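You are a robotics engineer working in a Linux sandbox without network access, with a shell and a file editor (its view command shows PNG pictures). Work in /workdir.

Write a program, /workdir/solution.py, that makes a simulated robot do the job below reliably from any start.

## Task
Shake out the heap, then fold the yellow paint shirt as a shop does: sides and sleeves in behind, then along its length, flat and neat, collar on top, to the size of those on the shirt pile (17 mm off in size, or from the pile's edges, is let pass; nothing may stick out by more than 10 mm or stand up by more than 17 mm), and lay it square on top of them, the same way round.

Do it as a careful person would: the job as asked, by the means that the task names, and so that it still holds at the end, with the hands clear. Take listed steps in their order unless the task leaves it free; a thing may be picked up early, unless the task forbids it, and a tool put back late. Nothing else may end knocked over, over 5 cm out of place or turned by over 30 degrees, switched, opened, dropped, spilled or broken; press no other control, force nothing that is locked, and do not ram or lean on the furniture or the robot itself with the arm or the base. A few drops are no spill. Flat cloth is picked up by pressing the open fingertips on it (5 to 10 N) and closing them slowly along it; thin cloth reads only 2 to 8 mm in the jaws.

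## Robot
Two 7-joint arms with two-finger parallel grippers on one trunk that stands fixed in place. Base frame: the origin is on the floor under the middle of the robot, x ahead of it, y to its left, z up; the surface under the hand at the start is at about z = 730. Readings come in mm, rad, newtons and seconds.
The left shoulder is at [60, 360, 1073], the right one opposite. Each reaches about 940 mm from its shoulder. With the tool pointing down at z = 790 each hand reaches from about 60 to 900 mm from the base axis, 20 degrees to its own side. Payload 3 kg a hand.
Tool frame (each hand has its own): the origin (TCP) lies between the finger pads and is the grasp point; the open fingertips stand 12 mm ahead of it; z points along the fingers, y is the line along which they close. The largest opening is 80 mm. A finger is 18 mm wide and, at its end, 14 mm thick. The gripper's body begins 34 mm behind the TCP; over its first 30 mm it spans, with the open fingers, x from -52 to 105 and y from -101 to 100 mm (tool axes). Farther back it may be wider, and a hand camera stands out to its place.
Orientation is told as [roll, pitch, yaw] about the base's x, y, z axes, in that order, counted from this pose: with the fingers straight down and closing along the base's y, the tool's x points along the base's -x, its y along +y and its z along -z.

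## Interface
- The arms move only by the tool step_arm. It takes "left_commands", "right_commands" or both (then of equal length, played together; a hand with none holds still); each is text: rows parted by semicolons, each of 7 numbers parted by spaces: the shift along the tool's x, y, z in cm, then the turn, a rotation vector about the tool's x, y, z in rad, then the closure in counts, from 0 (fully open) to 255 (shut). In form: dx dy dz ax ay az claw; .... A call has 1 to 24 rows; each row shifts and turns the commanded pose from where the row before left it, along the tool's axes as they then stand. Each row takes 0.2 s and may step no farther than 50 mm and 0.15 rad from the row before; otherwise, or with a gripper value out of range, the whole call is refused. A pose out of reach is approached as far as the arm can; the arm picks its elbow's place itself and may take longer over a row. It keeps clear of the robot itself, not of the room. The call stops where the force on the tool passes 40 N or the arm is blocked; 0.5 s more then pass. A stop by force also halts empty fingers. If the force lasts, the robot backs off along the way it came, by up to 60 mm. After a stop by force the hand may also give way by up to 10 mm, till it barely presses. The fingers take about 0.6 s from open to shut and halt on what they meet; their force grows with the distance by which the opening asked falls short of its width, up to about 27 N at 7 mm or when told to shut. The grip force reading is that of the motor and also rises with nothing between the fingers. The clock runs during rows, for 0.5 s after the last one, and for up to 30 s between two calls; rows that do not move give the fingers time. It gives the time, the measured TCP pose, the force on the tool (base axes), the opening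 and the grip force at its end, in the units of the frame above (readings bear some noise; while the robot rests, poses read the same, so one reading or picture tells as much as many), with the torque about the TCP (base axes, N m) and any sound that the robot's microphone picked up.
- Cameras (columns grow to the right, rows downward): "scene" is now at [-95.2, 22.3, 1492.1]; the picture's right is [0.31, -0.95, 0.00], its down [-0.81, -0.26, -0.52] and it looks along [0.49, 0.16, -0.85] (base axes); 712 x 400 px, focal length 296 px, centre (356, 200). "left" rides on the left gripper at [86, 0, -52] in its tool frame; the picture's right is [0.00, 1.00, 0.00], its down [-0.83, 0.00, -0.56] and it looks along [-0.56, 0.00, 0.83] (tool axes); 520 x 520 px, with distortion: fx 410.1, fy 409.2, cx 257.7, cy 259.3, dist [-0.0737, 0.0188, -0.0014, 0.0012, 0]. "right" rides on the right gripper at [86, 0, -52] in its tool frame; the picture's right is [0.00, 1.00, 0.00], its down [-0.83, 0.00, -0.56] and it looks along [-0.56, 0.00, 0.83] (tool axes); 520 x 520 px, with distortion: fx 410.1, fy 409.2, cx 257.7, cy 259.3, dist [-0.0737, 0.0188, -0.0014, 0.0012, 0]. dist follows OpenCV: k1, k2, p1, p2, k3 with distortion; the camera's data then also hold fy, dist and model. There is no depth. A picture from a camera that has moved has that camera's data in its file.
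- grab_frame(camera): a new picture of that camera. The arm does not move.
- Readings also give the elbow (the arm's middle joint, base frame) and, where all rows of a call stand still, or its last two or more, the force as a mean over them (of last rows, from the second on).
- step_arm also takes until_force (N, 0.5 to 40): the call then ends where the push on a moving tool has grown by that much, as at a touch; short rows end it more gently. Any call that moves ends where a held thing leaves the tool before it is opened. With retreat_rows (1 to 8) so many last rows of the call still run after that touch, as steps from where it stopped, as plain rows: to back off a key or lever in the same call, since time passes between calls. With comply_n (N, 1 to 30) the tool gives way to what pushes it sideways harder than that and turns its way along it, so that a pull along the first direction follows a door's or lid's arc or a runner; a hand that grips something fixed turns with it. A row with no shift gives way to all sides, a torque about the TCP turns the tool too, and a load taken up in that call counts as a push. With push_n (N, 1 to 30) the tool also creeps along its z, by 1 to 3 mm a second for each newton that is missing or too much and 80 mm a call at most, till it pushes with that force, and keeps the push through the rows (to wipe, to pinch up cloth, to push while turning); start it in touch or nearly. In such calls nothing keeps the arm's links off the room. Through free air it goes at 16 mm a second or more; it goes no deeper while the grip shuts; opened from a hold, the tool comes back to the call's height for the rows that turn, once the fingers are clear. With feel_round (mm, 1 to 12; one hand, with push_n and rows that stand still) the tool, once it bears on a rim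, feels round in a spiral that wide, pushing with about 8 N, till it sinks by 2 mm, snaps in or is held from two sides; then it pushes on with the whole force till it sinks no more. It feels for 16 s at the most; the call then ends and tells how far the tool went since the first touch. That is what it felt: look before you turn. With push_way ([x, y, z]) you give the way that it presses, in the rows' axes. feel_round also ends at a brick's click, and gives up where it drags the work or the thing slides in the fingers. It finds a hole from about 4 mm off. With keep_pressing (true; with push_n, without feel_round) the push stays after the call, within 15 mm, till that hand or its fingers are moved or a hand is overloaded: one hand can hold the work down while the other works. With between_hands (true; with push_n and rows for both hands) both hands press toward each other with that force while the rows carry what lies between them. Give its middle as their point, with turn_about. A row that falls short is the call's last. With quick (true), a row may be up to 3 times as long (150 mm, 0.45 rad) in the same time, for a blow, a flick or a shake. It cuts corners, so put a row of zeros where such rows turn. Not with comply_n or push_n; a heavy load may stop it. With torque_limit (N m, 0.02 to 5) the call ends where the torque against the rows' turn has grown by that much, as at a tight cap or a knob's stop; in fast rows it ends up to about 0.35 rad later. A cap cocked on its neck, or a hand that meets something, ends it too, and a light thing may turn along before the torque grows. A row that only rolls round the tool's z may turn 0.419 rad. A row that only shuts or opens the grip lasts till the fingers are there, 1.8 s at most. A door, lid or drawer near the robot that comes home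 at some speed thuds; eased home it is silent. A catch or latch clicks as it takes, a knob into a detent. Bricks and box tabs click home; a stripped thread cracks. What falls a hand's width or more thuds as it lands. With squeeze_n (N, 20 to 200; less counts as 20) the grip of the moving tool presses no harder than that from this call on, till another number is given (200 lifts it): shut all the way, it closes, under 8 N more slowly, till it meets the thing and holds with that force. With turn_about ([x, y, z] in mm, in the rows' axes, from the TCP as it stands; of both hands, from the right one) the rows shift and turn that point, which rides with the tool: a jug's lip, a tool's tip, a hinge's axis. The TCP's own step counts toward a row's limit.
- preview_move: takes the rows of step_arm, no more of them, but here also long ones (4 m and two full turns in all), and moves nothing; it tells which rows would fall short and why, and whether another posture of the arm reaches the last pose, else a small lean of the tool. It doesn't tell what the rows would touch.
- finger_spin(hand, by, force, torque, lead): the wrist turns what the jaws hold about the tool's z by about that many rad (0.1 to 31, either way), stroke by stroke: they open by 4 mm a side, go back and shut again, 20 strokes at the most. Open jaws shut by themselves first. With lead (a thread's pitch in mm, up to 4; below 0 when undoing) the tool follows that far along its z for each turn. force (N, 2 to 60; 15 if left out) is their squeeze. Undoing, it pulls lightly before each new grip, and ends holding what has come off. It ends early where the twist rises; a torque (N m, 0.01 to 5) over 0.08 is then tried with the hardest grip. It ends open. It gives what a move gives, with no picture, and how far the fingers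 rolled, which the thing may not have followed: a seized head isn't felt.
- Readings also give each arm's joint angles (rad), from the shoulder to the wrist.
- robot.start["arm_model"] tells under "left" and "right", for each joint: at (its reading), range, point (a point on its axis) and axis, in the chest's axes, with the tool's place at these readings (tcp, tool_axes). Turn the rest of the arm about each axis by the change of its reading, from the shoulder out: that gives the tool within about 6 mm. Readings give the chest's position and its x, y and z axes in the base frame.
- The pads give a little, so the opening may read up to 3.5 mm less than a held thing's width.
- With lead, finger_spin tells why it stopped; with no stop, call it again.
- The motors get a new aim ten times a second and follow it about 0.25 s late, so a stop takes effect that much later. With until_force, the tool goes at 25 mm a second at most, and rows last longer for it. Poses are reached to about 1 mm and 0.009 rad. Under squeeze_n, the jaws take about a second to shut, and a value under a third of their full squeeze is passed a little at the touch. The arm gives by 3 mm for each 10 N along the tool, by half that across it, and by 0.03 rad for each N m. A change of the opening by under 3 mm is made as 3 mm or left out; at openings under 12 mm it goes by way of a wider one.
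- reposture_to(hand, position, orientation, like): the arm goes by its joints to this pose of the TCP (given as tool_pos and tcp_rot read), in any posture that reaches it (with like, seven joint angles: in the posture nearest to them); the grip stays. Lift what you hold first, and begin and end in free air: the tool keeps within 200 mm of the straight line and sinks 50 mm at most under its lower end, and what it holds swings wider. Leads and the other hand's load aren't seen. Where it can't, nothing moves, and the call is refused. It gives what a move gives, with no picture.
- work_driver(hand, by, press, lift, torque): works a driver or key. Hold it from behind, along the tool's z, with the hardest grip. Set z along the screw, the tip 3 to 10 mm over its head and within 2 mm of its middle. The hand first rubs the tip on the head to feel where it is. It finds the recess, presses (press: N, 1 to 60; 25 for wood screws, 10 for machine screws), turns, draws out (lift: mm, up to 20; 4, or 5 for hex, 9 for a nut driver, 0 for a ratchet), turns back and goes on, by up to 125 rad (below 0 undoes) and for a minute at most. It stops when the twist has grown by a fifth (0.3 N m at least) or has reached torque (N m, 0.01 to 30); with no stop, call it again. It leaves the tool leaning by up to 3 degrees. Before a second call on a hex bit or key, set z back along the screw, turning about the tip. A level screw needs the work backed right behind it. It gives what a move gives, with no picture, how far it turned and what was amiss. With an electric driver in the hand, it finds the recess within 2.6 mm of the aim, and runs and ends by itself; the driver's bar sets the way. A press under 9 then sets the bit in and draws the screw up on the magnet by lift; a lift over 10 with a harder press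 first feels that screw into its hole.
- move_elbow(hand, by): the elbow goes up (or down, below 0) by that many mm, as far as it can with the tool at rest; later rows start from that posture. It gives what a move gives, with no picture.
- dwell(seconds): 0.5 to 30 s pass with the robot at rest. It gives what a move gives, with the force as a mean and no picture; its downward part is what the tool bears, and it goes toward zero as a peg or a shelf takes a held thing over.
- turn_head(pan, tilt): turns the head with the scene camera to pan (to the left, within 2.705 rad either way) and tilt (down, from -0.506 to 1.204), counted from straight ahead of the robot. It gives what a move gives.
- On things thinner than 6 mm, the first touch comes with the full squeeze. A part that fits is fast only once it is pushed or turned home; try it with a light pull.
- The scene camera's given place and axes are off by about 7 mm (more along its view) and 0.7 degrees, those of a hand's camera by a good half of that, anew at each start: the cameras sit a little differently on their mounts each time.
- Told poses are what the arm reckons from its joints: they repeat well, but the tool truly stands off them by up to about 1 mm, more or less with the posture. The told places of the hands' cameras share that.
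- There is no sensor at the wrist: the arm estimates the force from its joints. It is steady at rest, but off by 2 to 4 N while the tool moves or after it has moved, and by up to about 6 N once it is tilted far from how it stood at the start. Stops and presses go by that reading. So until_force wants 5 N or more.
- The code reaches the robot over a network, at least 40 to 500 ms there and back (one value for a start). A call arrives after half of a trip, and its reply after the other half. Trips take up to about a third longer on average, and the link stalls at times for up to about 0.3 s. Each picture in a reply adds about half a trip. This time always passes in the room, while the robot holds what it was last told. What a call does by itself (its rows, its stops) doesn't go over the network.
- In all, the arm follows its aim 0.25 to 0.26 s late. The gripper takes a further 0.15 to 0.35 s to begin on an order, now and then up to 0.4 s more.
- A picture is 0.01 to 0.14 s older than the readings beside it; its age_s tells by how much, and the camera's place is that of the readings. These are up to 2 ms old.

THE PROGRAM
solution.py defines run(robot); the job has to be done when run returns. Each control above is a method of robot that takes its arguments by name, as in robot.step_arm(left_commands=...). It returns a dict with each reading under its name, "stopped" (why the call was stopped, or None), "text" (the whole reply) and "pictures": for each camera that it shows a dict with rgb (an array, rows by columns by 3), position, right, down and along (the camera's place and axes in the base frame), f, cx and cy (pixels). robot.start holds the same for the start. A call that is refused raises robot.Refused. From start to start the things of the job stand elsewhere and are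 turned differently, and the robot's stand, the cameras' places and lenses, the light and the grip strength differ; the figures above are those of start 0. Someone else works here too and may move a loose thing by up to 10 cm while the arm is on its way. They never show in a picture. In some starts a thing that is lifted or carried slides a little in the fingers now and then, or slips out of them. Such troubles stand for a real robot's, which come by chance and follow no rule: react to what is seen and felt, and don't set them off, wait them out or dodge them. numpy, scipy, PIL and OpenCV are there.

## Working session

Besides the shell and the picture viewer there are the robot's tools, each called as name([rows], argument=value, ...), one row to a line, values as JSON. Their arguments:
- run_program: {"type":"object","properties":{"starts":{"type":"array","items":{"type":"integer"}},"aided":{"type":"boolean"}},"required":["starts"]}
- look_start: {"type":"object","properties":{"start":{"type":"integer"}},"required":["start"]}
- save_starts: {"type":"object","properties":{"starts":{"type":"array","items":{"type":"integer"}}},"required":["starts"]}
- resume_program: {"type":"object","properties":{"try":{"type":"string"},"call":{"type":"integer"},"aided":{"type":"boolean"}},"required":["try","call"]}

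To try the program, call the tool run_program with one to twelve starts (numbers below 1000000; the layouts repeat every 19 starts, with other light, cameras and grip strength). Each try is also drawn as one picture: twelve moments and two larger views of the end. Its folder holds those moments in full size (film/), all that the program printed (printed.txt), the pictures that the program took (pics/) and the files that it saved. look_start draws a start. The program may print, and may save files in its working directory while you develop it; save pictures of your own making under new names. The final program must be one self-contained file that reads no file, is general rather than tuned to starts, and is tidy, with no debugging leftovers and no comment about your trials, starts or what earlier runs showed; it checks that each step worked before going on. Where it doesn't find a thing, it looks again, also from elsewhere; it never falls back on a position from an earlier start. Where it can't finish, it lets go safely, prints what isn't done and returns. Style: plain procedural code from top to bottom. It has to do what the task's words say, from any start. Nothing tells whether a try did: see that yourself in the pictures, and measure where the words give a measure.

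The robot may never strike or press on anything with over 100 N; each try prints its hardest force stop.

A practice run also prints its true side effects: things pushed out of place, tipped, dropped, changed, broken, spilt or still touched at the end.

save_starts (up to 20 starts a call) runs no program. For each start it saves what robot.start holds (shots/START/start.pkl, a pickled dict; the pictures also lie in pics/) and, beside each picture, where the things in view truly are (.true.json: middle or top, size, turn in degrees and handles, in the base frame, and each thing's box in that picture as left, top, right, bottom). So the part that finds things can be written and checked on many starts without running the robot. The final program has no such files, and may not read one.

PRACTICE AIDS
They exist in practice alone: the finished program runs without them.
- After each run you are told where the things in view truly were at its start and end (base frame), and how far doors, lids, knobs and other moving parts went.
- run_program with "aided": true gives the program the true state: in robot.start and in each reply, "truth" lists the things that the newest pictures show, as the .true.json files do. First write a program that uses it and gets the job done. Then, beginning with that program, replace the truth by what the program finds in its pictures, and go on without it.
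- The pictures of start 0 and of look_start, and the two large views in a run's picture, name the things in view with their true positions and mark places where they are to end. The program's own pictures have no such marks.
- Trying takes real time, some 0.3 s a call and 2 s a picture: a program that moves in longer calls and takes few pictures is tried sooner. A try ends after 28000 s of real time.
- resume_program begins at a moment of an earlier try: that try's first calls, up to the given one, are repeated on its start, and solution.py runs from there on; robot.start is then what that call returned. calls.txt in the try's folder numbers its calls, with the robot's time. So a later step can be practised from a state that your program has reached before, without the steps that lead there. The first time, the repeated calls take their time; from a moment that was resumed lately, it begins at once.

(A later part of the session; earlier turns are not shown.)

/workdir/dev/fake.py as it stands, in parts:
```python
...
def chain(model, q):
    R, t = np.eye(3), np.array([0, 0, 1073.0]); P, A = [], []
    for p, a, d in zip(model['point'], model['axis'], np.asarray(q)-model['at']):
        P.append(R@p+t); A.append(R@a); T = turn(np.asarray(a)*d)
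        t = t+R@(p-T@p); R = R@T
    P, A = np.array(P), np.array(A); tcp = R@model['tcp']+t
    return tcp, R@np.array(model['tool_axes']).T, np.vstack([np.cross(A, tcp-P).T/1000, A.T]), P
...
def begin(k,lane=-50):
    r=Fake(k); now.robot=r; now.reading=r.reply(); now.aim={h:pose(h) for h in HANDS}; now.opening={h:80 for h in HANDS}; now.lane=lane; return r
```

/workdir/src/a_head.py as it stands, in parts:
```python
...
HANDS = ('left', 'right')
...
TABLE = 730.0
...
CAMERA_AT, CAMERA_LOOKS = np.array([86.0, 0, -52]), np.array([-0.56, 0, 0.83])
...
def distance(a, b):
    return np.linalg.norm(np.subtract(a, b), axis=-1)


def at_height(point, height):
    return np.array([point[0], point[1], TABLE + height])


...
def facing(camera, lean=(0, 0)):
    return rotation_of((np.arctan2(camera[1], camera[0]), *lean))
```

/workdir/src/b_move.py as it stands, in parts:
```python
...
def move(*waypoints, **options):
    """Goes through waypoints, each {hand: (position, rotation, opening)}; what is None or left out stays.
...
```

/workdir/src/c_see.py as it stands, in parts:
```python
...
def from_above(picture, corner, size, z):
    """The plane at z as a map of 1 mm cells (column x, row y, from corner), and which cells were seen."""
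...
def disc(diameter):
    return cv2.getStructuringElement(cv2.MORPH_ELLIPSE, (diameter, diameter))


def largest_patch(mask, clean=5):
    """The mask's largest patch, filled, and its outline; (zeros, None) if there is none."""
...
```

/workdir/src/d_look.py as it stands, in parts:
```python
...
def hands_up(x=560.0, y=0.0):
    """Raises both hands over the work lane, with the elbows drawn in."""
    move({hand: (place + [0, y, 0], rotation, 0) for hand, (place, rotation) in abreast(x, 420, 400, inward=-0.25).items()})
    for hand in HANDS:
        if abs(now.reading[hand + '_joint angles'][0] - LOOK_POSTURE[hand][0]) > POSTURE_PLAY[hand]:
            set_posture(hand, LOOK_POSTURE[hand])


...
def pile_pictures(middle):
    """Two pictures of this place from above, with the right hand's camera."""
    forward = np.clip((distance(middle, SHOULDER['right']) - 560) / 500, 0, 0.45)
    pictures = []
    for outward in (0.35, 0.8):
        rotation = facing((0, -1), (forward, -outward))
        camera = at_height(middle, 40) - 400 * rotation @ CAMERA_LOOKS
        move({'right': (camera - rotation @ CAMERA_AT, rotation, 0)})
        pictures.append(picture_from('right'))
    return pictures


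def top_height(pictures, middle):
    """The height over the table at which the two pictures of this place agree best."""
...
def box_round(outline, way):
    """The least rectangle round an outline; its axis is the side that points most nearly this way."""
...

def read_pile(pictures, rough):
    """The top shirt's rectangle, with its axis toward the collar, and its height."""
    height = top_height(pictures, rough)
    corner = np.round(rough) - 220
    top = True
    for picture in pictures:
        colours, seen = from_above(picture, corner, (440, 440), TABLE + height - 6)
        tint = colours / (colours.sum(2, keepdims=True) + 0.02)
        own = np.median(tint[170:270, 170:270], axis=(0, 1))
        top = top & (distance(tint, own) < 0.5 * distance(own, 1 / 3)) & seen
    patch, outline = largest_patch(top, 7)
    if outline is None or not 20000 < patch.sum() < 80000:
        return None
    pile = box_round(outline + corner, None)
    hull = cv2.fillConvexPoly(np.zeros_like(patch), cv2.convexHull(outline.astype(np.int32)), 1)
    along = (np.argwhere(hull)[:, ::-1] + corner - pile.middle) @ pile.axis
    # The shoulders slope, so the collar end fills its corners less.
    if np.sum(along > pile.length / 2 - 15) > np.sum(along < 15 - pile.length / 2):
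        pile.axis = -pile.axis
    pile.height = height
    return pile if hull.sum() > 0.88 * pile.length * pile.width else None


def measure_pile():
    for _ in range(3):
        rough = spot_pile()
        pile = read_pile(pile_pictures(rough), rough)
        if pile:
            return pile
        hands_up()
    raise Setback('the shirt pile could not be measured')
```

```bash
cd /workdir; grep -n -B8 -A6 "meet the other" runs/007_start5/log.txt | cut -c1-220 | head -50; grep -h TRUTH runs/007_start0/log.txt | head -1; cat > /tmp/p1.py <<'E'
import pickle,glob,os,sys,cv2
os.chdir('/tmp')
ns={}
exec(''.join(open(f).read() for f in sorted(glob.glob('/workdir/src/[a-e]_*.py'))),ns)
import numpy as np
from PIL import Image
ims=[]
for k in (0,3,9,17,7,16):
    f=sorted(glob.glob(f'/workdir/runs/007_start{k}/*_pile.pkl'))[0]
    pics,truth,mid=pickle.load(open(f,'rb'))
    row=[]
    for p in pics:
        c,s=ns['from_above'](p,np.round(mid)-180,(360,360),730+35)
        row.append(np.rot90(np.clip(c*200,0,255).astype(np.uint8)[::-1],1))
    ims.append(np.hstack(row))
Image.fromarray(np.vstack([np.hstack(ims[i:i+2]) for i in (0,2,4)])).save('/tmp/piles.png')
E
python /tmp/p1.py
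```

```text
195-     T top_z=841 own_corners=[[312, 123, 731], [384, 132, 731], [440, 29, 731], [336, 204, 731]] lies_open=0.2 neck=[475, 105, 735]
196-[52] t=102.4 real=137 step_arm  fold_side>pinch>set_opening
197-     l [445.4, -200.7, 864.6] aim [ 445.1 -200.2  865. ] F [3.5, -0.2, 0.2] w 0.0 q [ 0.6  0.7  0.5  1.7 -0.4  0.9  1.2] ey 188.0
198-     r [746.4, -154.8, 864.6] aim [ 746.1 -154.9  865. ] F [-1.4, 0.0, -0.1] w 0.0 q [ 0.   0.8  0.3  1.5 -0.3  0.9 -2.7] ey -326.1
199-     T top_z=841 own_corners=[[312, 123, 731], [384, 132, 731], [440, 29, 731], [336, 204, 731]] lies_open=0.2 neck=[475, 105, 735]
200-[53] t=103.9 real=140 step_arm  step>fold_side>turn_over
201-     l [444.6, -194.9, 885.0] aim [445. -34. 865.] F [2.0, -0.2, -0.7] w 0.0 q [ 0.5  0.7  0.5  1.7 -0.4  0.9  1.2] ey 196.0
202-     r [745.5, -143.5, 871.3] aim [746. -79. 865.] F [-2.0, -1.8, 0.9] w 0.0 q [-0.1  0.8  0.6  1.5 -0.5  1.  -2.6] ey -350.0
203:     ! left hand out of reach, approached as far as the arm can: row 2 (row 2: the arm would meet the other arm; short by 21.0 mm and 0.0 rad)
204-     T top_z=841 own_corners=[[312, 123, 731], [384, 132, 731], [440, 29, 731], [336, 204, 731]] lies_open=0.2 neck=[475, 105, 735]
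205-SETBACK s1 a move was out of reach
206-[54] t=105.1 real=141 step_arm  dry_job>step>set_opening
207-     l [444.9, -194.8, 885.0] aim [ 444.6 -194.9  885. ] F [2.0, -0.3, -0.7] w 30.0 q [ 0.5  0.7  0.5  1.7 -0.4  0.9  1.2] ey 196.0
208-     r [745.5, -143.5, 871.1] aim [ 745.5 -143.5  871.3] F [-1.8, -1.2, 0.6] w 30.0 q [-0.1  0.8  0.6  1.5 -0.5  1.  -2.6] ey -350.0
209-     T top_z=841 own_corners=[[312, 123, 731], [384, 132, 731], [440, 29, 731], [336, 204, 731]] lies_open=0.2 neck=[475, 105, 735]
210-[55] t=105.9 real=142 step_arm  dry_job>step
211-     l [445.1, -194.9, 889.1] aim [ 444.7 -194.9  945. ] F [0.9, -0.3, -1.7] w 30.0 q [ 0.5  0.7  0.5  1.7 -0.4  0.9  1.2] ey 197.0
212-     r [745.5, -144.3, 900.7] aim [ 745.5 -143.5  931.2] F [-2.1, -1.8, -0.1] w 30.0 q [-0.1  0.8  0.6  1.5 -0.5  1.  -2.6] ey -351.1
213:     ! left hand out of reach, approached as far as the arm can: row 1 (row 1: the arm would meet the other arm; short by 26.0 mm and 0.0 rad)
214-     T top_z=841 own_corners=[[312, 123, 731], [384, 132, 731], [440, 29, 731], [336, 204, 731]] lies_open=0.2 neck=[475, 105, 735]
215-CRASH Traceback (most recent call last):
216-  File "solution.py", line 873, in step
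217-    try: return f(*a)
218-                ~^^^^
219-  File "solution.py", line 725, in fold_side
TRUTH [{'name': 'yellow paint shirt', 'centre': [385.0, 59.0, 762.0], 'corners': [[486.0, 7.0, 734.0], [337.0, 176.0, 738.0], [287.0, 103.0, 732.0], [456.0, -41.0, 734.0]], 'top_z': 841.0, 'own_corners': [[464.0, 63.0, 731.0], [392.0, 54.0, 731.0], [336.0, 157.0, 731.0], [440.0, -18.0, 731.0]], 'lies_open': 0.2, 'neck': [301.0, 81.0, 735.0]}, {'name': 'folded purple paint shirt', 'centre': [666.0, -536.0, 761.0], 'size': [189.0, 229.0, 21.0], 'yaw': -82.0, 'tilt': 0, 'foot_top_z': [751.0, 772.0]}, {'name': 'folded teal paint shirt', 'centre': [668.0, -540.0, 740.0], 'size': [189.0, 229.0, 21.0], 'yaw': -85.0, 'tilt': 0, 'foot_top_z': [728.0, 752.0]}]
```

View /tmp/piles.png

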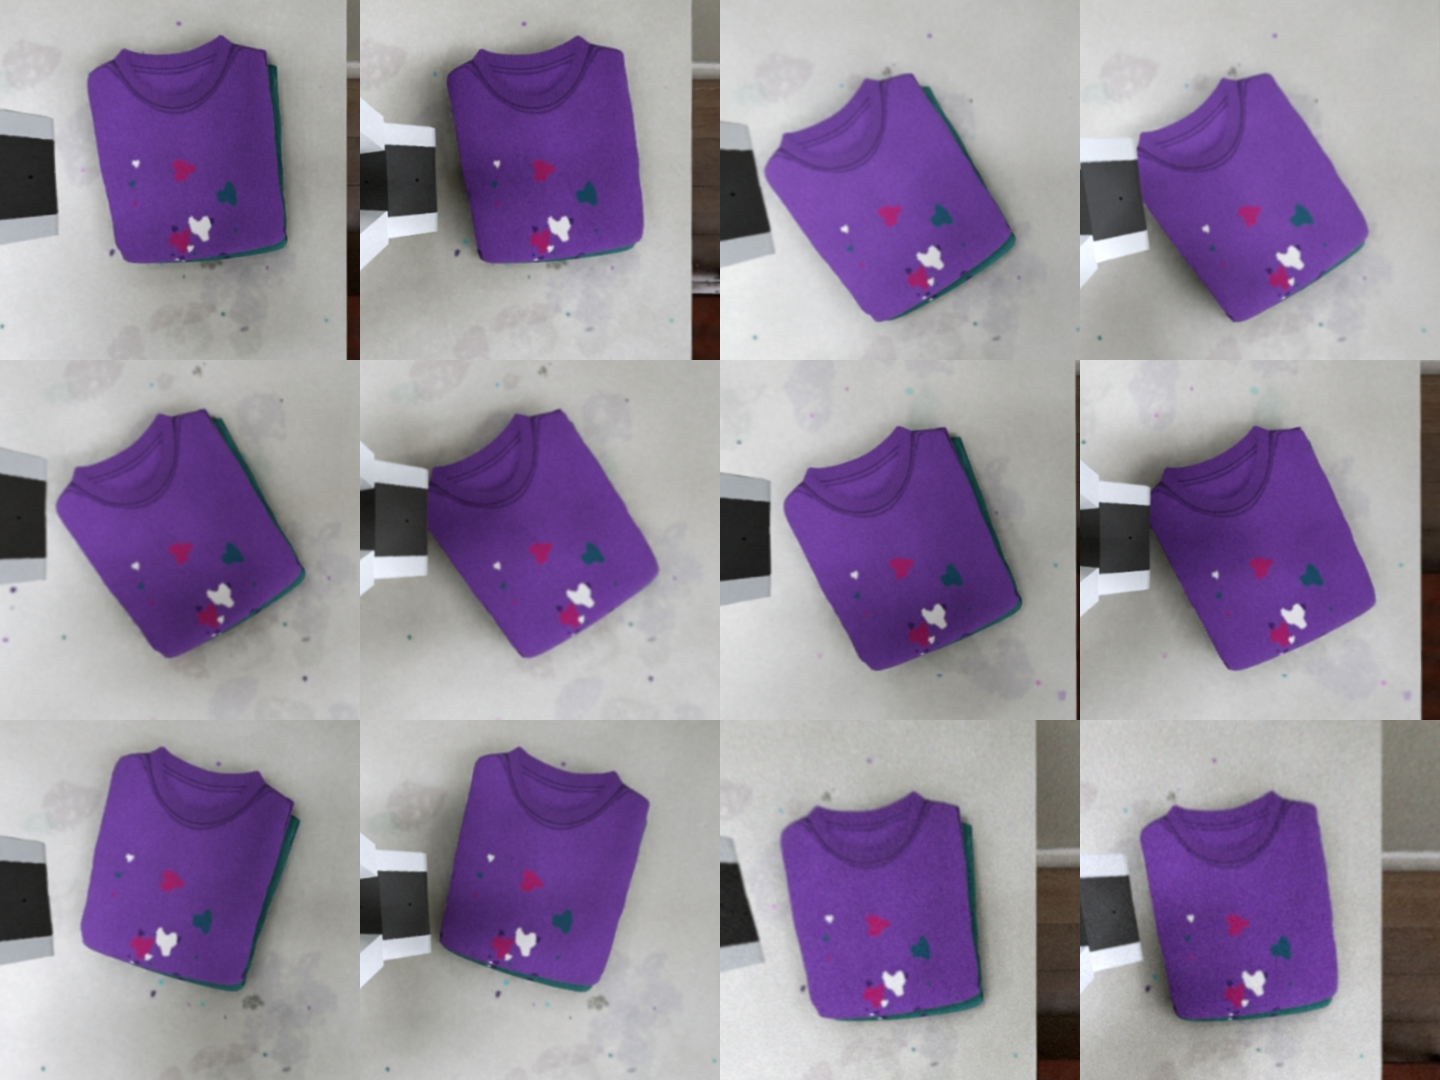

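```bash
cd /workdir; cat dev/fake.py; cat /tmp/t4.py
```

```text
import pickle
def chain(model, q):
    R, t = np.eye(3), np.array([0, 0, 1073.0]); P, A = [], []
    for p, a, d in zip(model['point'], model['axis'], np.asarray(q)-model['at']):
        P.append(R@p+t); A.append(R@a); T = turn(np.asarray(a)*d)
        t = t+R@(p-T@p); R = R@T
    P, A = np.array(P), np.array(A); tcp = R@model['tcp']+t
    return tcp, R@np.array(model['tool_axes']).T, np.vstack([np.cross(A, tcp-P).T/1000, A.T]), P
def ik(model,q,p,R,n=8):
    q=np.array(q,float); lim=np.array(model['range'])
    for _ in range(n):
        t,Q,J,P=chain(model,q); e=np.concatenate([(p-t)/1000,Rotation.from_matrix(R@Q.T).as_rotvec()])
        if np.linalg.norm(e)<2e-4: break
        dq=J.T@np.linalg.solve(J@J.T+1e-4*np.eye(6),e); dq*=min(1,0.15/abs(dq).max()); q=np.clip(q+dq,lim[:,0],lim[:,1])
    t,Q,J,P=chain(model,q)
    return q,np.linalg.norm(p-t),Rotation.from_matrix(R@Q.T).magnitude(),P
class Fake:
    class Refused(Exception): pass
    def __init__(s,k):
        s.start=pickle.load(open(f'/workdir/shots/{k}/start.pkl','rb'))
        s.M={h:{k:np.array(v) for k,v in m.items()} for h,m in s.start['arm_model'].items()}
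        s.q={h:np.array(s.start[h+'_joint angles']) for h in HANDS}; s.cmd={h:chain(s.M[h],s.q[h])[:2] for h in HANDS}; s.w={h:80 for h in HANDS}; s.t=0; s.trace=[]; s.verbose=True
    def reply(s,text=''):
        r={'stopped':None,'text':text,'time_s':s.t}
        for h in HANDS:
            t,Q,J,P=chain(s.M[h],s.q[h]); r[h+'_tool_pos']=t; r[h+'_tcp_rot']=Rotation.from_matrix(Q@FINGERS_DOWN).as_euler('xyz'); r[h+'_force']=[0,0,8 if t[2]<760 else 0]; r[h+'_width']=max(s.w[h],4); r[h+'_joint angles']=s.q[h]; r[h+'_elbow']=P[3]
        return r
    def step_arm(s,**k):
        info=''; n=0
        for h in HANDS:
            if h+'_commands' not in k: continue
            rows=[np.array(r.split(),float) for r in k[h+'_commands'].split(';')]; n=len(rows); assert n<=24
            worst=0; ey=[]; marg=9; dqm=0
            for r in rows:
                m=3 if k.get('quick') else 1
                assert np.linalg.norm(r[:3])<=5*m and np.linalg.norm(r[3:6])<=0.15*m and 0<=r[6]<=255,r
                p,R=s.cmd[h]; q0=s.q[h]
                for f in (1/3,2/3,1): s.q[h],e,a,P=ik(s.M[h],s.q[h],p+R@r[:3]*10*f,R@turn(r[3:6]*f))
                s.cmd[h]=p+R@r[:3]*10,R@turn(r[3:6]); s.w[h]=80*(1-r[6]/255); worst=max(worst,e+a*200); ey.append(P[3]); dqm=max(dqm,abs(s.q[h]-q0).max())
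                lim=s.M[h]['range']; marg=min(marg,np.minimum(s.q[h]-lim[:,0],lim[:,1]-s.q[h]).min())
            ey=np.array(ey); s.trace.append((h,worst,ey[:,1].max(),marg))
            info+=f" | {h[0]} {np.round(s.cmd[h][0]).astype(int)} err{worst:.0f} ey{ey[:,1].min():.0f}..{ey[:,1].max():.0f} ex{ey[:,0].min():.0f} m{marg:.2f} dq{dqm:.2f} q{np.round(s.q[h],1)}"
        s.t+=0.2*n+0.7
        if s.verbose: print(f'{s.t:5.1f}',info)
        return s.reply()
    def reposture_to(s,hand,position,orientation,like):
        R=Rotation.from_euler('xyz',orientation).as_matrix()@FINGERS_DOWN
        s.q[hand]=ik(s.M[hand],like,np.array(position),R,100)[0]; s.cmd[hand]=np.array(position),R
        if s.verbose: print('   reposture',hand,np.round(s.q[hand],2))
        return s.reply()
    def __getattr__(s,n): return lambda **k: s.reply()
def begin(k,lane=-50):
    r=Fake(k); now.robot=r; now.reading=r.reply(); now.aim={h:pose(h) for h in HANDS}; now.opening={h:80 for h in HANDS}; now.lane=lane; return r
import sys
for f in ('src/a_head.py','src/b_move.py','src/c_see.py','src/d_look.py','src/e_job.py','dev/fake.py','dev/synth.py'): exec(open(f).read())
np.set_printoptions(precision=1,suppress=True,linewidth=250)
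FR={15:360,3:310,8:310,13:310,16:310,1:260,6:260,18:260}
picture_from=lambda *a:None
def one(k,Q,lane,verbose):
    global dbg
    r=begin(k,-40); r.verbose=verbose; marks=[]
    def dbg(*a):
        marks.append((a[1],len(r.trace)))
        if verbose: print(*a)
    dbg('==','cal')
    for height, span, heading, lean in ((320, 420, 2.97, 0.0), (190, 400, 1.57, 0.1), (270, 330, 0.57, 0.2)):
        cameras = {hand: np.array([np.cos(heading), side * np.sin(heading)]) for hand, side in SIDE.items()}
        move({hand: (at_height((620, side * span / 2 - 50), height), facing(cameras[hand], lean * cameras[hand])) for hand, side in SIDE.items()})
    hands_up(); now.lane=lane; dbg('==','pile'); pile_pictures(np.array(PILES[k][:2],float)); hands_up()
    dry_job(k,Q,FR.get(k,210)); dbg('==','insp'); pile_pictures(np.array(PILES[k][:2],float))
    marks.append(('',len(r.trace))); out=''
    for (n,a),(_,b) in zip(marks,marks[1:]):
        T=r.trace[a:b]; e=max(t[1] for t in T); ey=max([t[2] for t in T if t[0]=='left']+[0]); m=min(t[3] for t in T)
        out+=f' {n}:'+(f'ERR{e:.0f} ' if e>3 else '')+(f'EY{ey:.0f} ' if ey>385 else '')+(f'M{m:.2f}' if m<0.12 else '')
    print(k,Q,lane,f't{r.t:.0f}',out)
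if len(sys.argv)>1: one(int(sys.argv[1]),int(sys.argv[2]),float(sys.argv[3]),True)
else:
    for k in range(19): one(k,k in(0,3,16,12,8,7),(-60,10)[k in (5,11,18,10,14)],False)
```

```bash
cd /workdir; python - <<'E'
s=open('dev/fake.py').read()
s=s.replace("class Fake:","""def segs(model,q):
    t,Q,J,P=chain(model,q)
    u=np.linspace(0,1,25)[:,None]
    return P[3]+(P[5]-P[3])*u, P[5]+(t-60*Q[:,2]-P[5])*u, P[1]+(P[3]-P[1])*u
def gap(M,ql,qr):
    a,b=segs(M['left'],ql),segs(M['right'],qr)
    return min(np.linalg.norm(x[:,None]-y,axis=2).min() for x in a for y in b)
class Fake:""")
s=s.replace("info=''; n=0\n","info=''; n=0; Qs={h:[] for h in HANDS}\n")
s=s.replace("ey.append(P[3]);","ey.append(P[3]); Qs[h].append(s.q[h]);")
s=s.replace("        s.t+=0.2*n+0.7\n","""        s.t+=0.2*n+0.7
        g=min(gap(s.M,*[Qs[h][i] if Qs[h] else s.q[h] for h in HANDS]) for i in range(n)); info=f'gap{g:.0f}'+info; s.trace[-1]=(*s.trace[-1][:4],g)
""")
s=s.replace("s.trace.append((h,worst,ey[:,1].max(),marg))","s.trace.append((h,worst,ey[:,1].max(),marg,999))")
open('dev/fake.py','w').write(s)
t=open('/tmp/t4.py').read()
t=t.replace("out+=f' {n}:'+","g=min(t[4] for t in T); out+=f' {n}:'+(f'G{g:.0f} ' if g<230 else '')+")
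open('/tmp/t4.py','w').write(t)
E
for a in "5 0 -1" "15 0 -60" "17 0 -60" "0 1 -60" "11 0 10" "1 0 -22"; do python /tmp/t4.py $a | tail -1; done; python /tmp/t4.py 5 0 -1 | sed -n '/== s1/,/== len/p' | cut -c1-230
```

```text
5 0 -1.0 t135  cal: pile: r1:G209  r2: s1:G182  s2:G204  len:G166  stack: insp:
15 0 -60.0 t137  cal: pile: r1:G209  r2: s1:G153  s2:G193  len:G166  stack: insp:
17 0 -60.0 t135  cal: pile: r1:G209 EY393  r2: s1:G165  s2:G204  len:G166  stack: insp:
0 1 -60.0 t142  cal: pile: r1:G209 EY385  r2: s1: s2:G223  len:G164  stack: insp:
11 0 10.0 t135  cal: pile: r1:G209  r2: s1:G188  s2:G197  len:G166  stack: insp:
1 0 -22.0 t135  cal: pile: r1:G209  r2: s1:G175  s2:G205  len:G166  stack: insp:
== s1
 68.0 gap182 | l [ 445 -199  872] err0 ey196..327 ex95 m0.54 dq0.16 q[ 0.5  0.7  0.5  1.7 -0.4  0.9  1.2] | r [ 746 -154  872] err0 ey-330..-300 ex134 m0.94 dq0.12 q[ 0.1  0.8  0.3  1.5 -0.3  0.9 -2.7]
 69.7 gap187 | l [ 445 -199  743] err0 ey164..188 ex275 m0.77 dq0.07 q[ 0.6  1.   0.4  1.6 -0.5  0.7  1.3] | r [ 746 -154  741] err0 ey-318..-310 ex343 m0.72 dq0.07 q[ 0.1  1.   0.2  1.4 -0.3  0.7 -2.7]
 70.6 gap198 | l [ 445 -199  743] err0 ey164..164 ex292 m0.77 dq0.00 q[ 0.6  1.   0.4  1.6 -0.5  0.7  1.3] | r [ 746 -154  741] err0 ey-310..-310 ex367 m0.72 dq0.00 q[ 0.1  1.   0.2  1.4 -0.3  0.7 -2.7]
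 72.9 gap193 | l [445 -33 754] err0 ey175..254 ex270 m0.80 dq0.11 q[ 0.3  0.7  0.4  2.1 -0.6  0.5  1.2] | r [746 -78 751] err0 ey-310..-274 ex359 m0.66 dq0.03 q[ 0.2  1.1  0.3  1.3 -0.3  0.8 -2.6]
 73.8 gap263 | l [445 -33 754] err0 ey247..247 ex289 m0.87 dq0.00 q[ 0.3  0.7  0.4  2.1 -0.6  0.5  1.2] | r [746 -78 751] err0 ey-274..-274 ex364 m0.66 dq0.00 q[ 0.2  1.1  0.3  1.3 -0.3  0.8 -2.6]
 75.5 gap263 | l [445   5 824] err0 ey253..287 ex249 m0.75 dq0.09 q[ 0.2  0.4  0.5  2.3 -0.5  0.5  1.1] | r [746 -40 821] err0 ey-268..-255 ex353 m0.60 dq0.07 q[ 0.3  1.   0.3  1.2 -0.3  1.  -2.6]
 77.0 gap285 | l [445  99 930] err0 ey302..315 ex121 m0.54 dq0.15 q[-0.1 -0.   0.7  2.5  0.   0.7  0.6] | r [ 746 -101  930] err0 ey-298..-272 ex326 m0.81 dq0.07 q[ 0.1  0.7  0.3  1.4 -0.2  1.1 -2.7]
 80.3 gap320 | l [ 560  199 1150] err0 ey312..326 ex93 m0.56 dq0.14 q[-0.2 -0.1  0.5  1.9 -0.2  1.4 -1.1] | r [ 560 -201 1150] err0 ey-333..-301 ex118 m1.06 dq0.12 q[ 0.2 -0.1  0.2  1.9 -0.2  1.4 -1.1]
== s2
 85.0 gap204 | l [746 134 872] err0 ey328..352 ex133 m0.88 dq0.12 q[-0.1  0.8  0.6  1.5 -0.6  0.9 -2.5] | r [445 179 872] err0 ey-334..-190 ex100 m0.53 dq0.14 q[ 0.6  0.6  0.3  1.8 -0.3  0.8  1.1]
 86.7 gap209 | l [746 134 742] err0 ey341..350 ex355 m0.65 dq0.07 q[-0.1  1.1  0.5  1.4 -0.6  0.8 -2.5] | r [445 179 743] err0 ey-181..-155 ex250 m0.86 dq0.07 q[ 0.7  0.9  0.3  1.7 -0.4  0.6  1.2]
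 87.6 gap219 | l [746 134 742] err0 ey341..341 ex375 m0.65 dq0.00 q[-0.1  1.1  0.5  1.4 -0.6  0.8 -2.5] | r [445 179 743] err0 ey-155..-155 ex270 m0.86 dq0.00 q[ 0.7  0.9  0.3  1.7 -0.4  0.6  1.2]
 89.9 gap213 | l [746  60 751] err0 ey299..341 ex370 m0.58 dq0.04 q[ 0.1  1.1  0.5  1.2 -0.6  0.9 -2.4] | r [445  15 760] err0 ey-238..-165 ex243 m0.82 dq0.10 q[ 0.5  0.6  0.2  2.2 -0.4  0.4  1. ]
 90.8 gap273 | l [746  60 751] err0 ey299..299 ex374 m0.58 dq0.00 q[ 0.1  1.1  0.5  1.2 -0.6  0.9 -2.4] | r [445  15 760] err0 ey-231..-231 ex263 m0.82 dq0.00 q[ 0.5  0.6  0.2  2.2 -0.4  0.4  1. ]
 92.5 gap271 | l [746  22 821] err0 ey274..291 ex364 m0.52 dq0.07 q[ 0.1  1.1  0.5  1.2 -0.6  1.  -2.4] | r [445 -23 830] err0 ey-273..-236 ex222 m0.69 dq0.09 q[ 0.3  0.4  0.4  2.3 -0.3  0.5  0.9]
 93.8 gap297 | l [746  99 930] err0 ey303..335 ex337 m0.76 dq0.10 q[-0.1  0.8  0.6  1.4 -0.5  1.1 -2.5] | r [ 445 -101  930] err0 ey-315..-291 ex122 m0.53 dq0.13 q[ 0.2 -0.   0.4  2.5  0.   0.7  0.6]
 97.1 gap321 | l [ 560  199 1150] err0 ey326..341 ex116 m1.00 dq0.12 q[-0.2 -0.1  0.5  1.9 -0.2  1.4 -1.1] | r [ 560 -201 1150] err0 ey-332..-318 ex98 m0.56 dq0.13 q[ 0.1 -0.1  0.3  1.9 -0.2  1.4 -1.1]
== len
```

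```bash
cd /workdir; for k in 15 11 1; do grep -B3 "meet the other" runs/007_start$k/log.txt | head -4 | cut -c1-200; done; grep -A14 "== s1" runs/007_start17/log.txt | grep -v "   T " | cut -c1-200; python - <<'E'
import pickle
s=pickle.load(open('/workdir/shots/0/start.pkl','rb'))
import numpy as np
np.set_printoptions(precision=2,suppress=True)
m=s['arm_model']['right']
for k,v in m.items(): print(k,np.array(v))
E
```

```text
[52] t=106.3 real=133 step_arm  step>fold_side>turn_over
     l [460.6, -252.5, 881.9] aim [460. -92. 865.] F [0.1, 0.5, 1.1] w 0.0 q [ 0.7  0.8  0.5  1.4 -0.4  1.   1.2] ey 157.0
     r [761.1, -211.6, 872.5] aim [ 761. -137.  865.] F [-0.2, 0.6, -1.4] w 0.0 q [-0.4  1.   0.8  1.4 -0.8  1.1 -2.6] ey -415.0
     ! left hand out of reach, approached as far as the arm can: row 1 (row 1: the arm would meet the other arm; short by 6.0 mm and 0.0 rad)
[52] t=88.2 real=129 step_arm  step>fold_side>turn_over
     l [445.2, -183.8, 881.1] aim [445. -22. 865.] F [0.9, -3.0, -0.5] w 0.0 q [ 0.6  0.6  0.4  1.7 -0.3  0.8  1.1] ey 194.2
     r [745.5, -139.7, 873.2] aim [746. -67. 865.] F [1.7, -0.3, -1.9] w 0.0 q [-0.1  0.8  0.5  1.5 -0.5  0.9 -2.6] ey -344.1
     ! left hand out of reach, approached as far as the arm can: row 1 (row 1: the arm would meet the other arm; short by 7.0 mm and 0.0 rad)
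[52] t=98.5 real=136 step_arm  step>fold_side>turn_over
     l [445.3, -212.3, 889.2] aim [445.  -54.5 865. ] F [0.1, -1.4, -0.6] w 0.0 q [ 0.6  0.7  0.5  1.6 -0.4  0.9  1.2] ey 188.1
     r [745.2, -164.1, 871.6] aim [746.  -99.5 865. ] F [-0.3, -1.5, 2.0] w 0.0 q [-0.2  0.8  0.6  1.5 -0.5  1.  -2.6] ey -365.9
     ! left hand out of reach, approached as far as the arm can: row 2 (row 2: the arm would meet the other arm; short by 18.0 mm and 0.0 rad)
== s1
RES reach_across 160.0
RES reach_across 205.0
[54] t=101.7 real=136 step_arm  step>fold_side>pinch
     l [445.1, -257.2, 872.0] aim [ 445. -258.  872.] F [0.9, -1.0, -0.5] w 36.0 q [ 0.7  0.8  0.4  1.4 -0.4  1.   1.2] ey 152.1
     r [746.0, -213.1, 871.5] aim [ 746. -213.  872.] F [-0.1, -0.1, -0.9] w 36.0 q [-0.1  0.7  0.3  1.6 -0.3  0.9 -2.8] ey -350.1
[55] t=104.0 real=138 step_arm  step>fold_side>pinch
     l [444.1, -257.9, 863.5] aim [ 445. -258.  865.] F [-0.9, -0.9, -2.0] w 36.0 q [ 0.7  0.8  0.4  1.4 -0.4  1.   1.2] ey 150.2
     r [746.1, -212.9, 864.8] aim [ 746. -213.  865.] F [0.2, 0.6, -0.5] w 36.0 q [-0.1  0.7  0.3  1.6 -0.3  0.9 -2.8] ey -349.9
[56] t=105.3 real=140 step_arm  step>fold_side>pinch
     l [444.9, -257.8, 863.7] aim [ 445. -258.  865.] F [-0.8, 0.8, -0.5] w 36.0 q [ 0.7  0.8  0.4  1.4 -0.4  1.   1.2] ey 149.8
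     r [746.0, -212.9, 864.9] aim [ 746. -213.  865.] F [0.2, 0.3, -0.5] w 36.0 q [-0.1  0.7  0.3  1.6 -0.3  0.9 -2.8] ey -349.9
at [ 0.28  0.19  0.07  2.03 -0.01  0.92  0.36]
range [[-2.86  2.86]
 [-1.73  1.73]
 [-2.86  2.86]
 [ 0.1   3.04]
 [-2.86  2.86]
 [-0.58  3.12]
 [-3.65  2.08]]
point [[  60.  -360.     0. ]
 [  60.  -360.     0. ]
 [ 116.1 -343.7  310.6]
 [ 192.2 -315.8  295.3]
 [ 526.1 -192.1  129.5]
 [ 526.1 -192.1  129.5]
 [ 608.5 -161.2   22.6]]
axis [[ 0.    0.    1.  ]
 [-0.28  0.96  0.  ]
 [ 0.18  0.05  0.98]
 [-0.34  0.94  0.01]
 [ 0.75  0.28 -0.6 ]
 [-0.35  0.94  0.  ]
 [ 0.    0.   -1.  ]]
slides [False False False False False False False]
tcp [ 608.5 -161.1  -77.4]
tool_axes [[-1.  0. -0.]
 [ 0.  1.  0.]
 [ 0.  0. -1.]]
```

View /workdir/runs/007_start5/film.png

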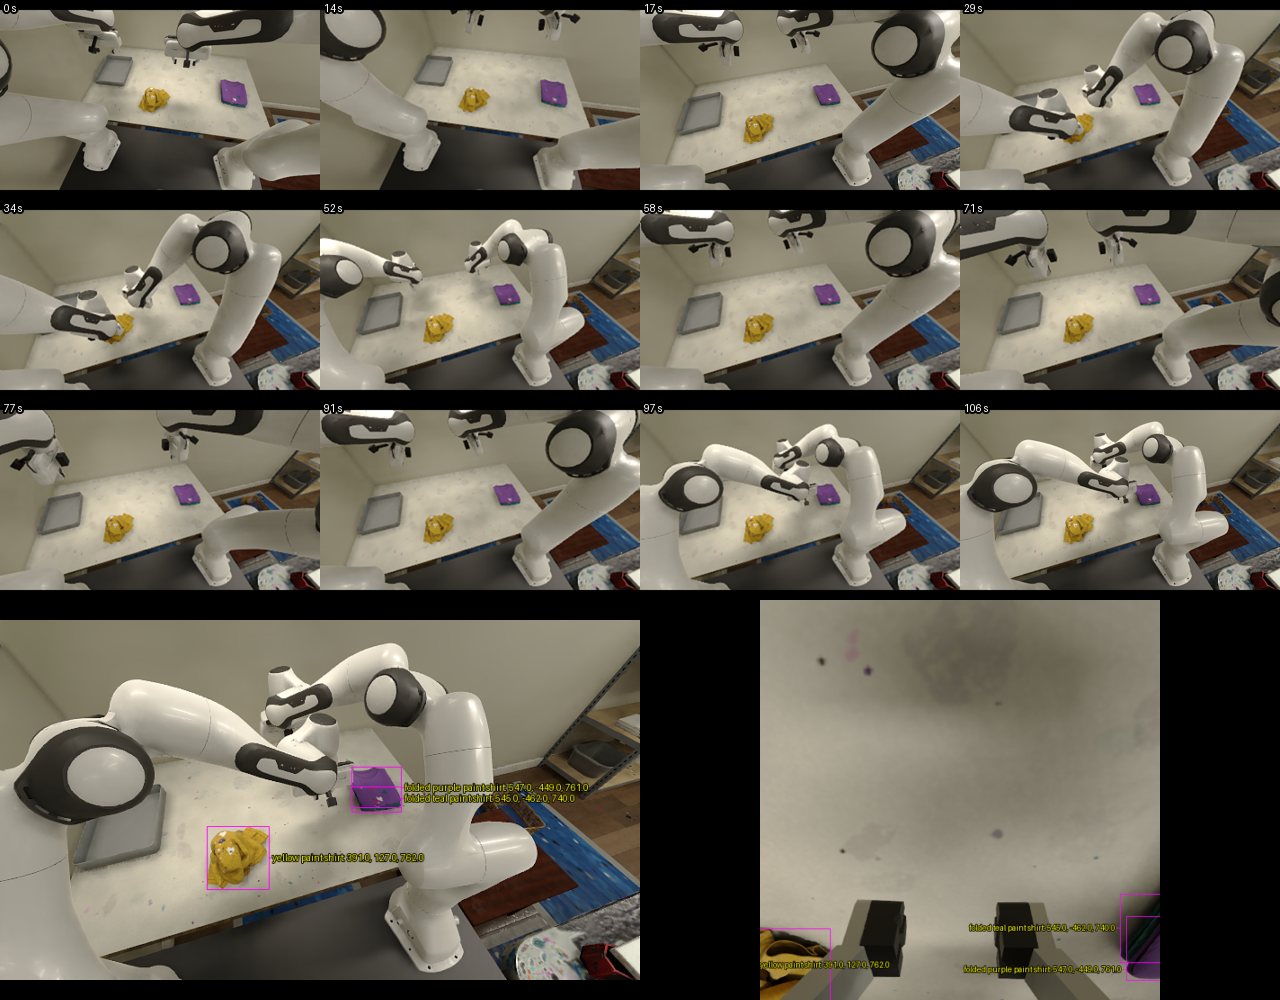

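```bash
cd /workdir; python - <<'E'
s=open('dev/fake.py').read()
s=s.replace("P[5]+(t-60*Q[:,2]-P[5])*u,","t-Q[:,2]*(60+200*u),")
open('dev/fake.py','w').write(s)
E
cat > /tmp/t5.py <<'E'
for f in ('src/a_head.py','src/b_move.py','src/c_see.py','src/d_look.py','src/e_job.py','dev/fake.py','dev/synth.py'): exec(open(f).read())
np.set_printoptions(precision=1,suppress=True,linewidth=250)
def trial(l,r,lcam,llean,rlean=0):
    R=begin(5,-40); R.verbose=False; hands_up()
    move({'left':(np.array([l[0],100,930.]),facing(lcam,(llean,0))),'right':(np.array([r[0],-140,930.]),facing((1,0),(rlean,0)))})
    move({'left':(np.array(l,float),),'right':(np.array(r,float),)})
    return round(gap(R.M,R.q['left'],R.q['right'])),R.q['left'],R.q['right']
print('fail',trial((445,-195,885),(745,-143,871),(-1,0),0))
print('fail',trial((460,-252,882),(761,-211,872),(-1,0),0))
print('fail',trial((445,-184,881),(745,-140,873),(-1,0),0))
print('ok',trial((445,-257,872),(746,-213,872),(-1,0),0))
for lane in (-60,10):
  for z in ((872,872),(743,743),(800,765)):
    for cam,lean in (((-1,0),0),((1,0),0.2),((1,0),0.35),((1,0),0.5)):
        print(lane,z,lean,trial((445,lane-200,z[0]),(746,lane-155,z[1]),cam,lean))
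E
python /tmp/t5.py
```

```text
fail (76, array([ 0.5,  0.7,  0.5,  1.7, -0.4,  0.9,  1.2]), array([ 0.1,  0.8,  0.3,  1.5, -0.3,  0.9, -2.7]))
fail (62, array([ 0.6,  0.8,  0.5,  1.4, -0.4,  1. ,  1.2]), array([-0. ,  0.8,  0.3,  1.5, -0.3,  0.9, -2.8]))
fail (85, array([ 0.5,  0.7,  0.5,  1.7, -0.4,  0.9,  1.2]), array([ 0.1,  0.8,  0.3,  1.5, -0.3,  0.9, -2.7]))
ok (71, array([ 0.6,  0.9,  0.5,  1.4, -0.5,  1. ,  1.2]), array([-0. ,  0.7,  0.3,  1.6, -0.3,  0.9, -2.8]))
-60 (872, 872) 0 (70, array([ 0.6,  0.9,  0.5,  1.4, -0.5,  1. ,  1.2]), array([-0. ,  0.7,  0.3,  1.6, -0.3,  0.9, -2.8]))
-60 (872, 872) 0.2 (100, array([ 0.7,  0.8,  0.5,  1.5, -0.7,  0.9, -1.7]), array([-0. ,  0.7,  0.3,  1.6, -0.3,  0.9, -2.8]))
-60 (872, 872) 0.35 (127, array([ 0.6,  0.8,  0.5,  1.5, -0.9,  0.9, -1.5]), array([-0. ,  0.7,  0.3,  1.6, -0.3,  0.9, -2.8]))
-60 (872, 872) 0.5 (154, array([ 0.6,  0.9,  0.7,  1.6, -1.2,  1. , -1.3]), array([-0. ,  0.7,  0.3,  1.6, -0.3,  0.9, -2.8]))
-60 (743, 743) 0 (102, array([ 0.7,  1.1,  0.4,  1.3, -0.5,  0.8,  1.3]), array([-0. ,  1. ,  0.2,  1.5, -0.3,  0.7, -2.8]))
-60 (743, 743) 0.2 (139, array([ 0.8,  1. ,  0.4,  1.4, -0.7,  0.7, -1.7]), array([-0. ,  1. ,  0.2,  1.5, -0.3,  0.7, -2.8]))
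-60 (743, 743) 0.35 (170, array([ 0.7,  1.1,  0.5,  1.4, -1.1,  0.8, -1.4]), array([-0. ,  1. ,  0.2,  1.5, -0.3,  0.7, -2.8]))
-60 (743, 743) 0.5 (205, array([ 0.6,  1.1,  0.6,  1.4, -1.4,  0.9, -1.2]), array([-0. ,  1. ,  0.2,  1.5, -0.3,  0.7, -2.8]))
-60 (800, 765) 0 (75, array([ 0.7,  1. ,  0.4,  1.4, -0.5,  0.9,  1.3]), array([-0. ,  0.9,  0.3,  1.5, -0.3,  0.7, -2.8]))
-60 (800, 765) 0.2 (110, array([ 0.7,  0.9,  0.4,  1.5, -0.7,  0.8, -1.7]), array([-0. ,  0.9,  0.3,  1.5, -0.3,  0.7, -2.8]))
-60 (800, 765) 0.35 (140, array([ 0.7,  0.9,  0.5,  1.5, -1. ,  0.8, -1.5]), array([-0. ,  0.9,  0.3,  1.5, -0.3,  0.7, -2.8]))
-60 (800, 765) 0.5 (168, array([ 0.6,  1. ,  0.6,  1.5, -1.3,  0.9, -1.3]), array([-0. ,  0.9,  0.3,  1.5, -0.3,  0.7, -2.8]))
10 (872, 872) 0 (86, array([ 0.5,  0.7,  0.5,  1.7, -0.4,  0.9,  1.2]), array([ 0.1,  0.8,  0.3,  1.5, -0.3,  0.9, -2.7]))
10 (872, 872) 0.2 (116, array([ 0.6,  0.6,  0.5,  1.8, -0.7,  0.8, -1.7]), array([ 0.1,  0.8,  0.3,  1.5, -0.3,  0.9, -2.7]))
10 (872, 872) 0.35 (141, array([ 0.5,  0.6,  0.6,  1.8, -1. ,  0.8, -1.5]), array([ 0.1,  0.8,  0.3,  1.5, -0.3,  0.9, -2.7]))
10 (872, 872) 0.5 (170, array([ 0.4,  0.7,  0.7,  1.8, -1.3,  0.9, -1.3]), array([ 0.1,  0.8,  0.3,  1.5, -0.3,  0.9, -2.7]))
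10 (743, 743) 0 (108, array([ 0.6,  0.9,  0.4,  1.6, -0.5,  0.7,  1.3]), array([ 0.1,  1. ,  0.3,  1.4, -0.3,  0.8, -2.7]))
10 (743, 743) 0.2 (144, array([ 0.7,  0.9,  0.3,  1.7, -0.8,  0.6, -1.6]), array([ 0.1,  1. ,  0.3,  1.4, -0.3,  0.8, -2.7]))
10 (743, 743) 0.35 (175, array([ 0.6,  0.9,  0.5,  1.7, -1.2,  0.7, -1.3]), array([ 0.1,  1. ,  0.3,  1.4, -0.3,  0.8, -2.7]))
10 (743, 743) 0.5 (208, array([ 0.5,  1. ,  0.6,  1.7, -1.5,  0.8, -1.1]), array([ 0.1,  1. ,  0.3,  1.4, -0.3,  0.8, -2.7]))
10 (800, 765) 0 (89, array([ 0.6,  0.8,  0.5,  1.7, -0.5,  0.8,  1.2]), array([ 0.1,  1. ,  0.3,  1.4, -0.3,  0.8, -2.7]))
10 (800, 765) 0.2 (121, array([ 0.6,  0.8,  0.4,  1.8, -0.7,  0.7, -1.7]), array([ 0.1,  1. ,  0.3,  1.4, -0.3,  0.8, -2.7]))
10 (800, 765) 0.35 (149, array([ 0.5,  0.8,  0.5,  1.8, -1.1,  0.7, -1.4]), array([ 0.1,  1. ,  0.3,  1.4, -0.3,  0.8, -2.7]))
10 (800, 765) 0.5 (181, array([ 0.5,  0.8,  0.6,  1.8, -1.4,  0.8, -1.2]), array([ 0.1,  1. ,  0.3,  1.4, -0.3,  0.8, -2.7]))
```

```bash
cd /workdir; python - <<'E'
s=open('src/d_look.py').read()
s=s.replace("camera = at_height(middle, 40) - 400 * rotation @ CAMERA_LOOKS","camera = at_height(middle + [0, 45], 40) - 400 * rotation @ CAMERA_LOOKS")
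a=s.index("def read_pile"); b=s.index("def measure_pile")
s=s[:a]+'''def read_pile(pictures, rough):
    """The top shirt's rectangle, with its axis toward the collar, and its height."""
    height = top_height(pictures, rough)
    corner = np.round(rough) - 220
    maps = [from_above(picture, corner, (440, 440), TABLE + height - 6) for picture in pictures]
    top = np.any([seen for _, seen in maps], axis=0)
    for colours, seen in maps:
        tint = colours / (colours.sum(2, keepdims=True) + 0.02)
        own = np.median(tint[170:270, 170:270], axis=(0, 1))
        top &= (distance(tint, own) < 0.5 * distance(own, 1 / 3)) | ~seen
    patch, outline = largest_patch(top, 7)
    if outline is None or not 20000 < patch.sum() < 80000:
        return None
    pile = box_round(outline + corner, None)
    pile.height = height
    # The collar's seams show as dark lines in the plain cloth.
    plain = cv2.erode(patch & top, disc(15)) > 0
    seams = np.mean([cv2.morphologyEx(cv2.GaussianBlur(np.log(colours.sum(2) + 0.05), (0, 0), 1), cv2.MORPH_BLACKHAT, disc(9))
                     for colours, _ in maps], axis=0)[plain]
    along = (np.argwhere(plain)[:, ::-1] + corner - pile.middle) @ pile.axis
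    ahead, behind = (np.mean(seams[way * along > 0.2 * pile.length] ** 2) for way in (1, -1))
    if behind > ahead:
        pile.axis = -pile.axis
    pile.ratio = max(ahead, behind) / min(ahead, behind)
    return pile if patch.sum() > 0.84 * pile.length * pile.width else None


'''+s[b:]
open('src/d_look.py','w').write(s)
E
cat > /tmp/p2.py <<'E'
import pickle,glob,os,sys,cv2
ns={}
exec(''.join(open(f).read() for f in sorted(glob.glob('/workdir/src/[a-e]_*.py'))),ns)
import numpy as np
np.set_printoptions(precision=1,suppress=True)
for f in sorted(glob.glob(f'/workdir/runs/{sys.argv[1]}_start*/02_pile.pkl')):
    pics,truth,mid=pickle.load(open(f,'rb'))
    p=ns['read_pile'](pics,mid); t=[x for x in truth if 'purple' in x['name']][0]
    if p is None: print(f,None); continue
    print(f[14:-12],p.middle-t['centre'][:2],round(np.degrees(np.arctan2(p.axis[1],p.axis[0]))-t['yaw']-90,1),round(p.length),round(p.width),p.height,getattr(p,'ratio',0))
E
python /tmp/p2.py 007
```

```text
007_start0 [-2.2  1.5] -0.4 220 180 35.0 11.38548
007_start1 [-1.2  0.6] 0.8 220 183 34.0 8.9610615
007_start11 [-2.9  0.5] -0.6 219 183 35.0 16.955694
007_start12 [0.1 1.5] -0.0 220 181 35.0 16.651442
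007_start15 [-1.5  1.7] -0.2 221 182 35.0 9.005303
007_start16 [-1.6 -0.8] 0.8 218 177 36.0 4.3165627
007_start17 [ 0.5 -0.9] 0.3 220 182 35.0 17.22244
007_start3 [-1.7 -0.3] -0.3 221 181 33.0 13.379495
007_start5 [-1.1  0.9] 0.3 219 182 35.0 15.965474
007_start7 [0.8 1.5] -0.6 222 182 34.0 12.651545
007_start8 [-1.3 -1. ] 0.7 220 180 35.0 8.520646
007_start9 [-1.1  0.2] 0.0 219 180 36.0 17.502161
```

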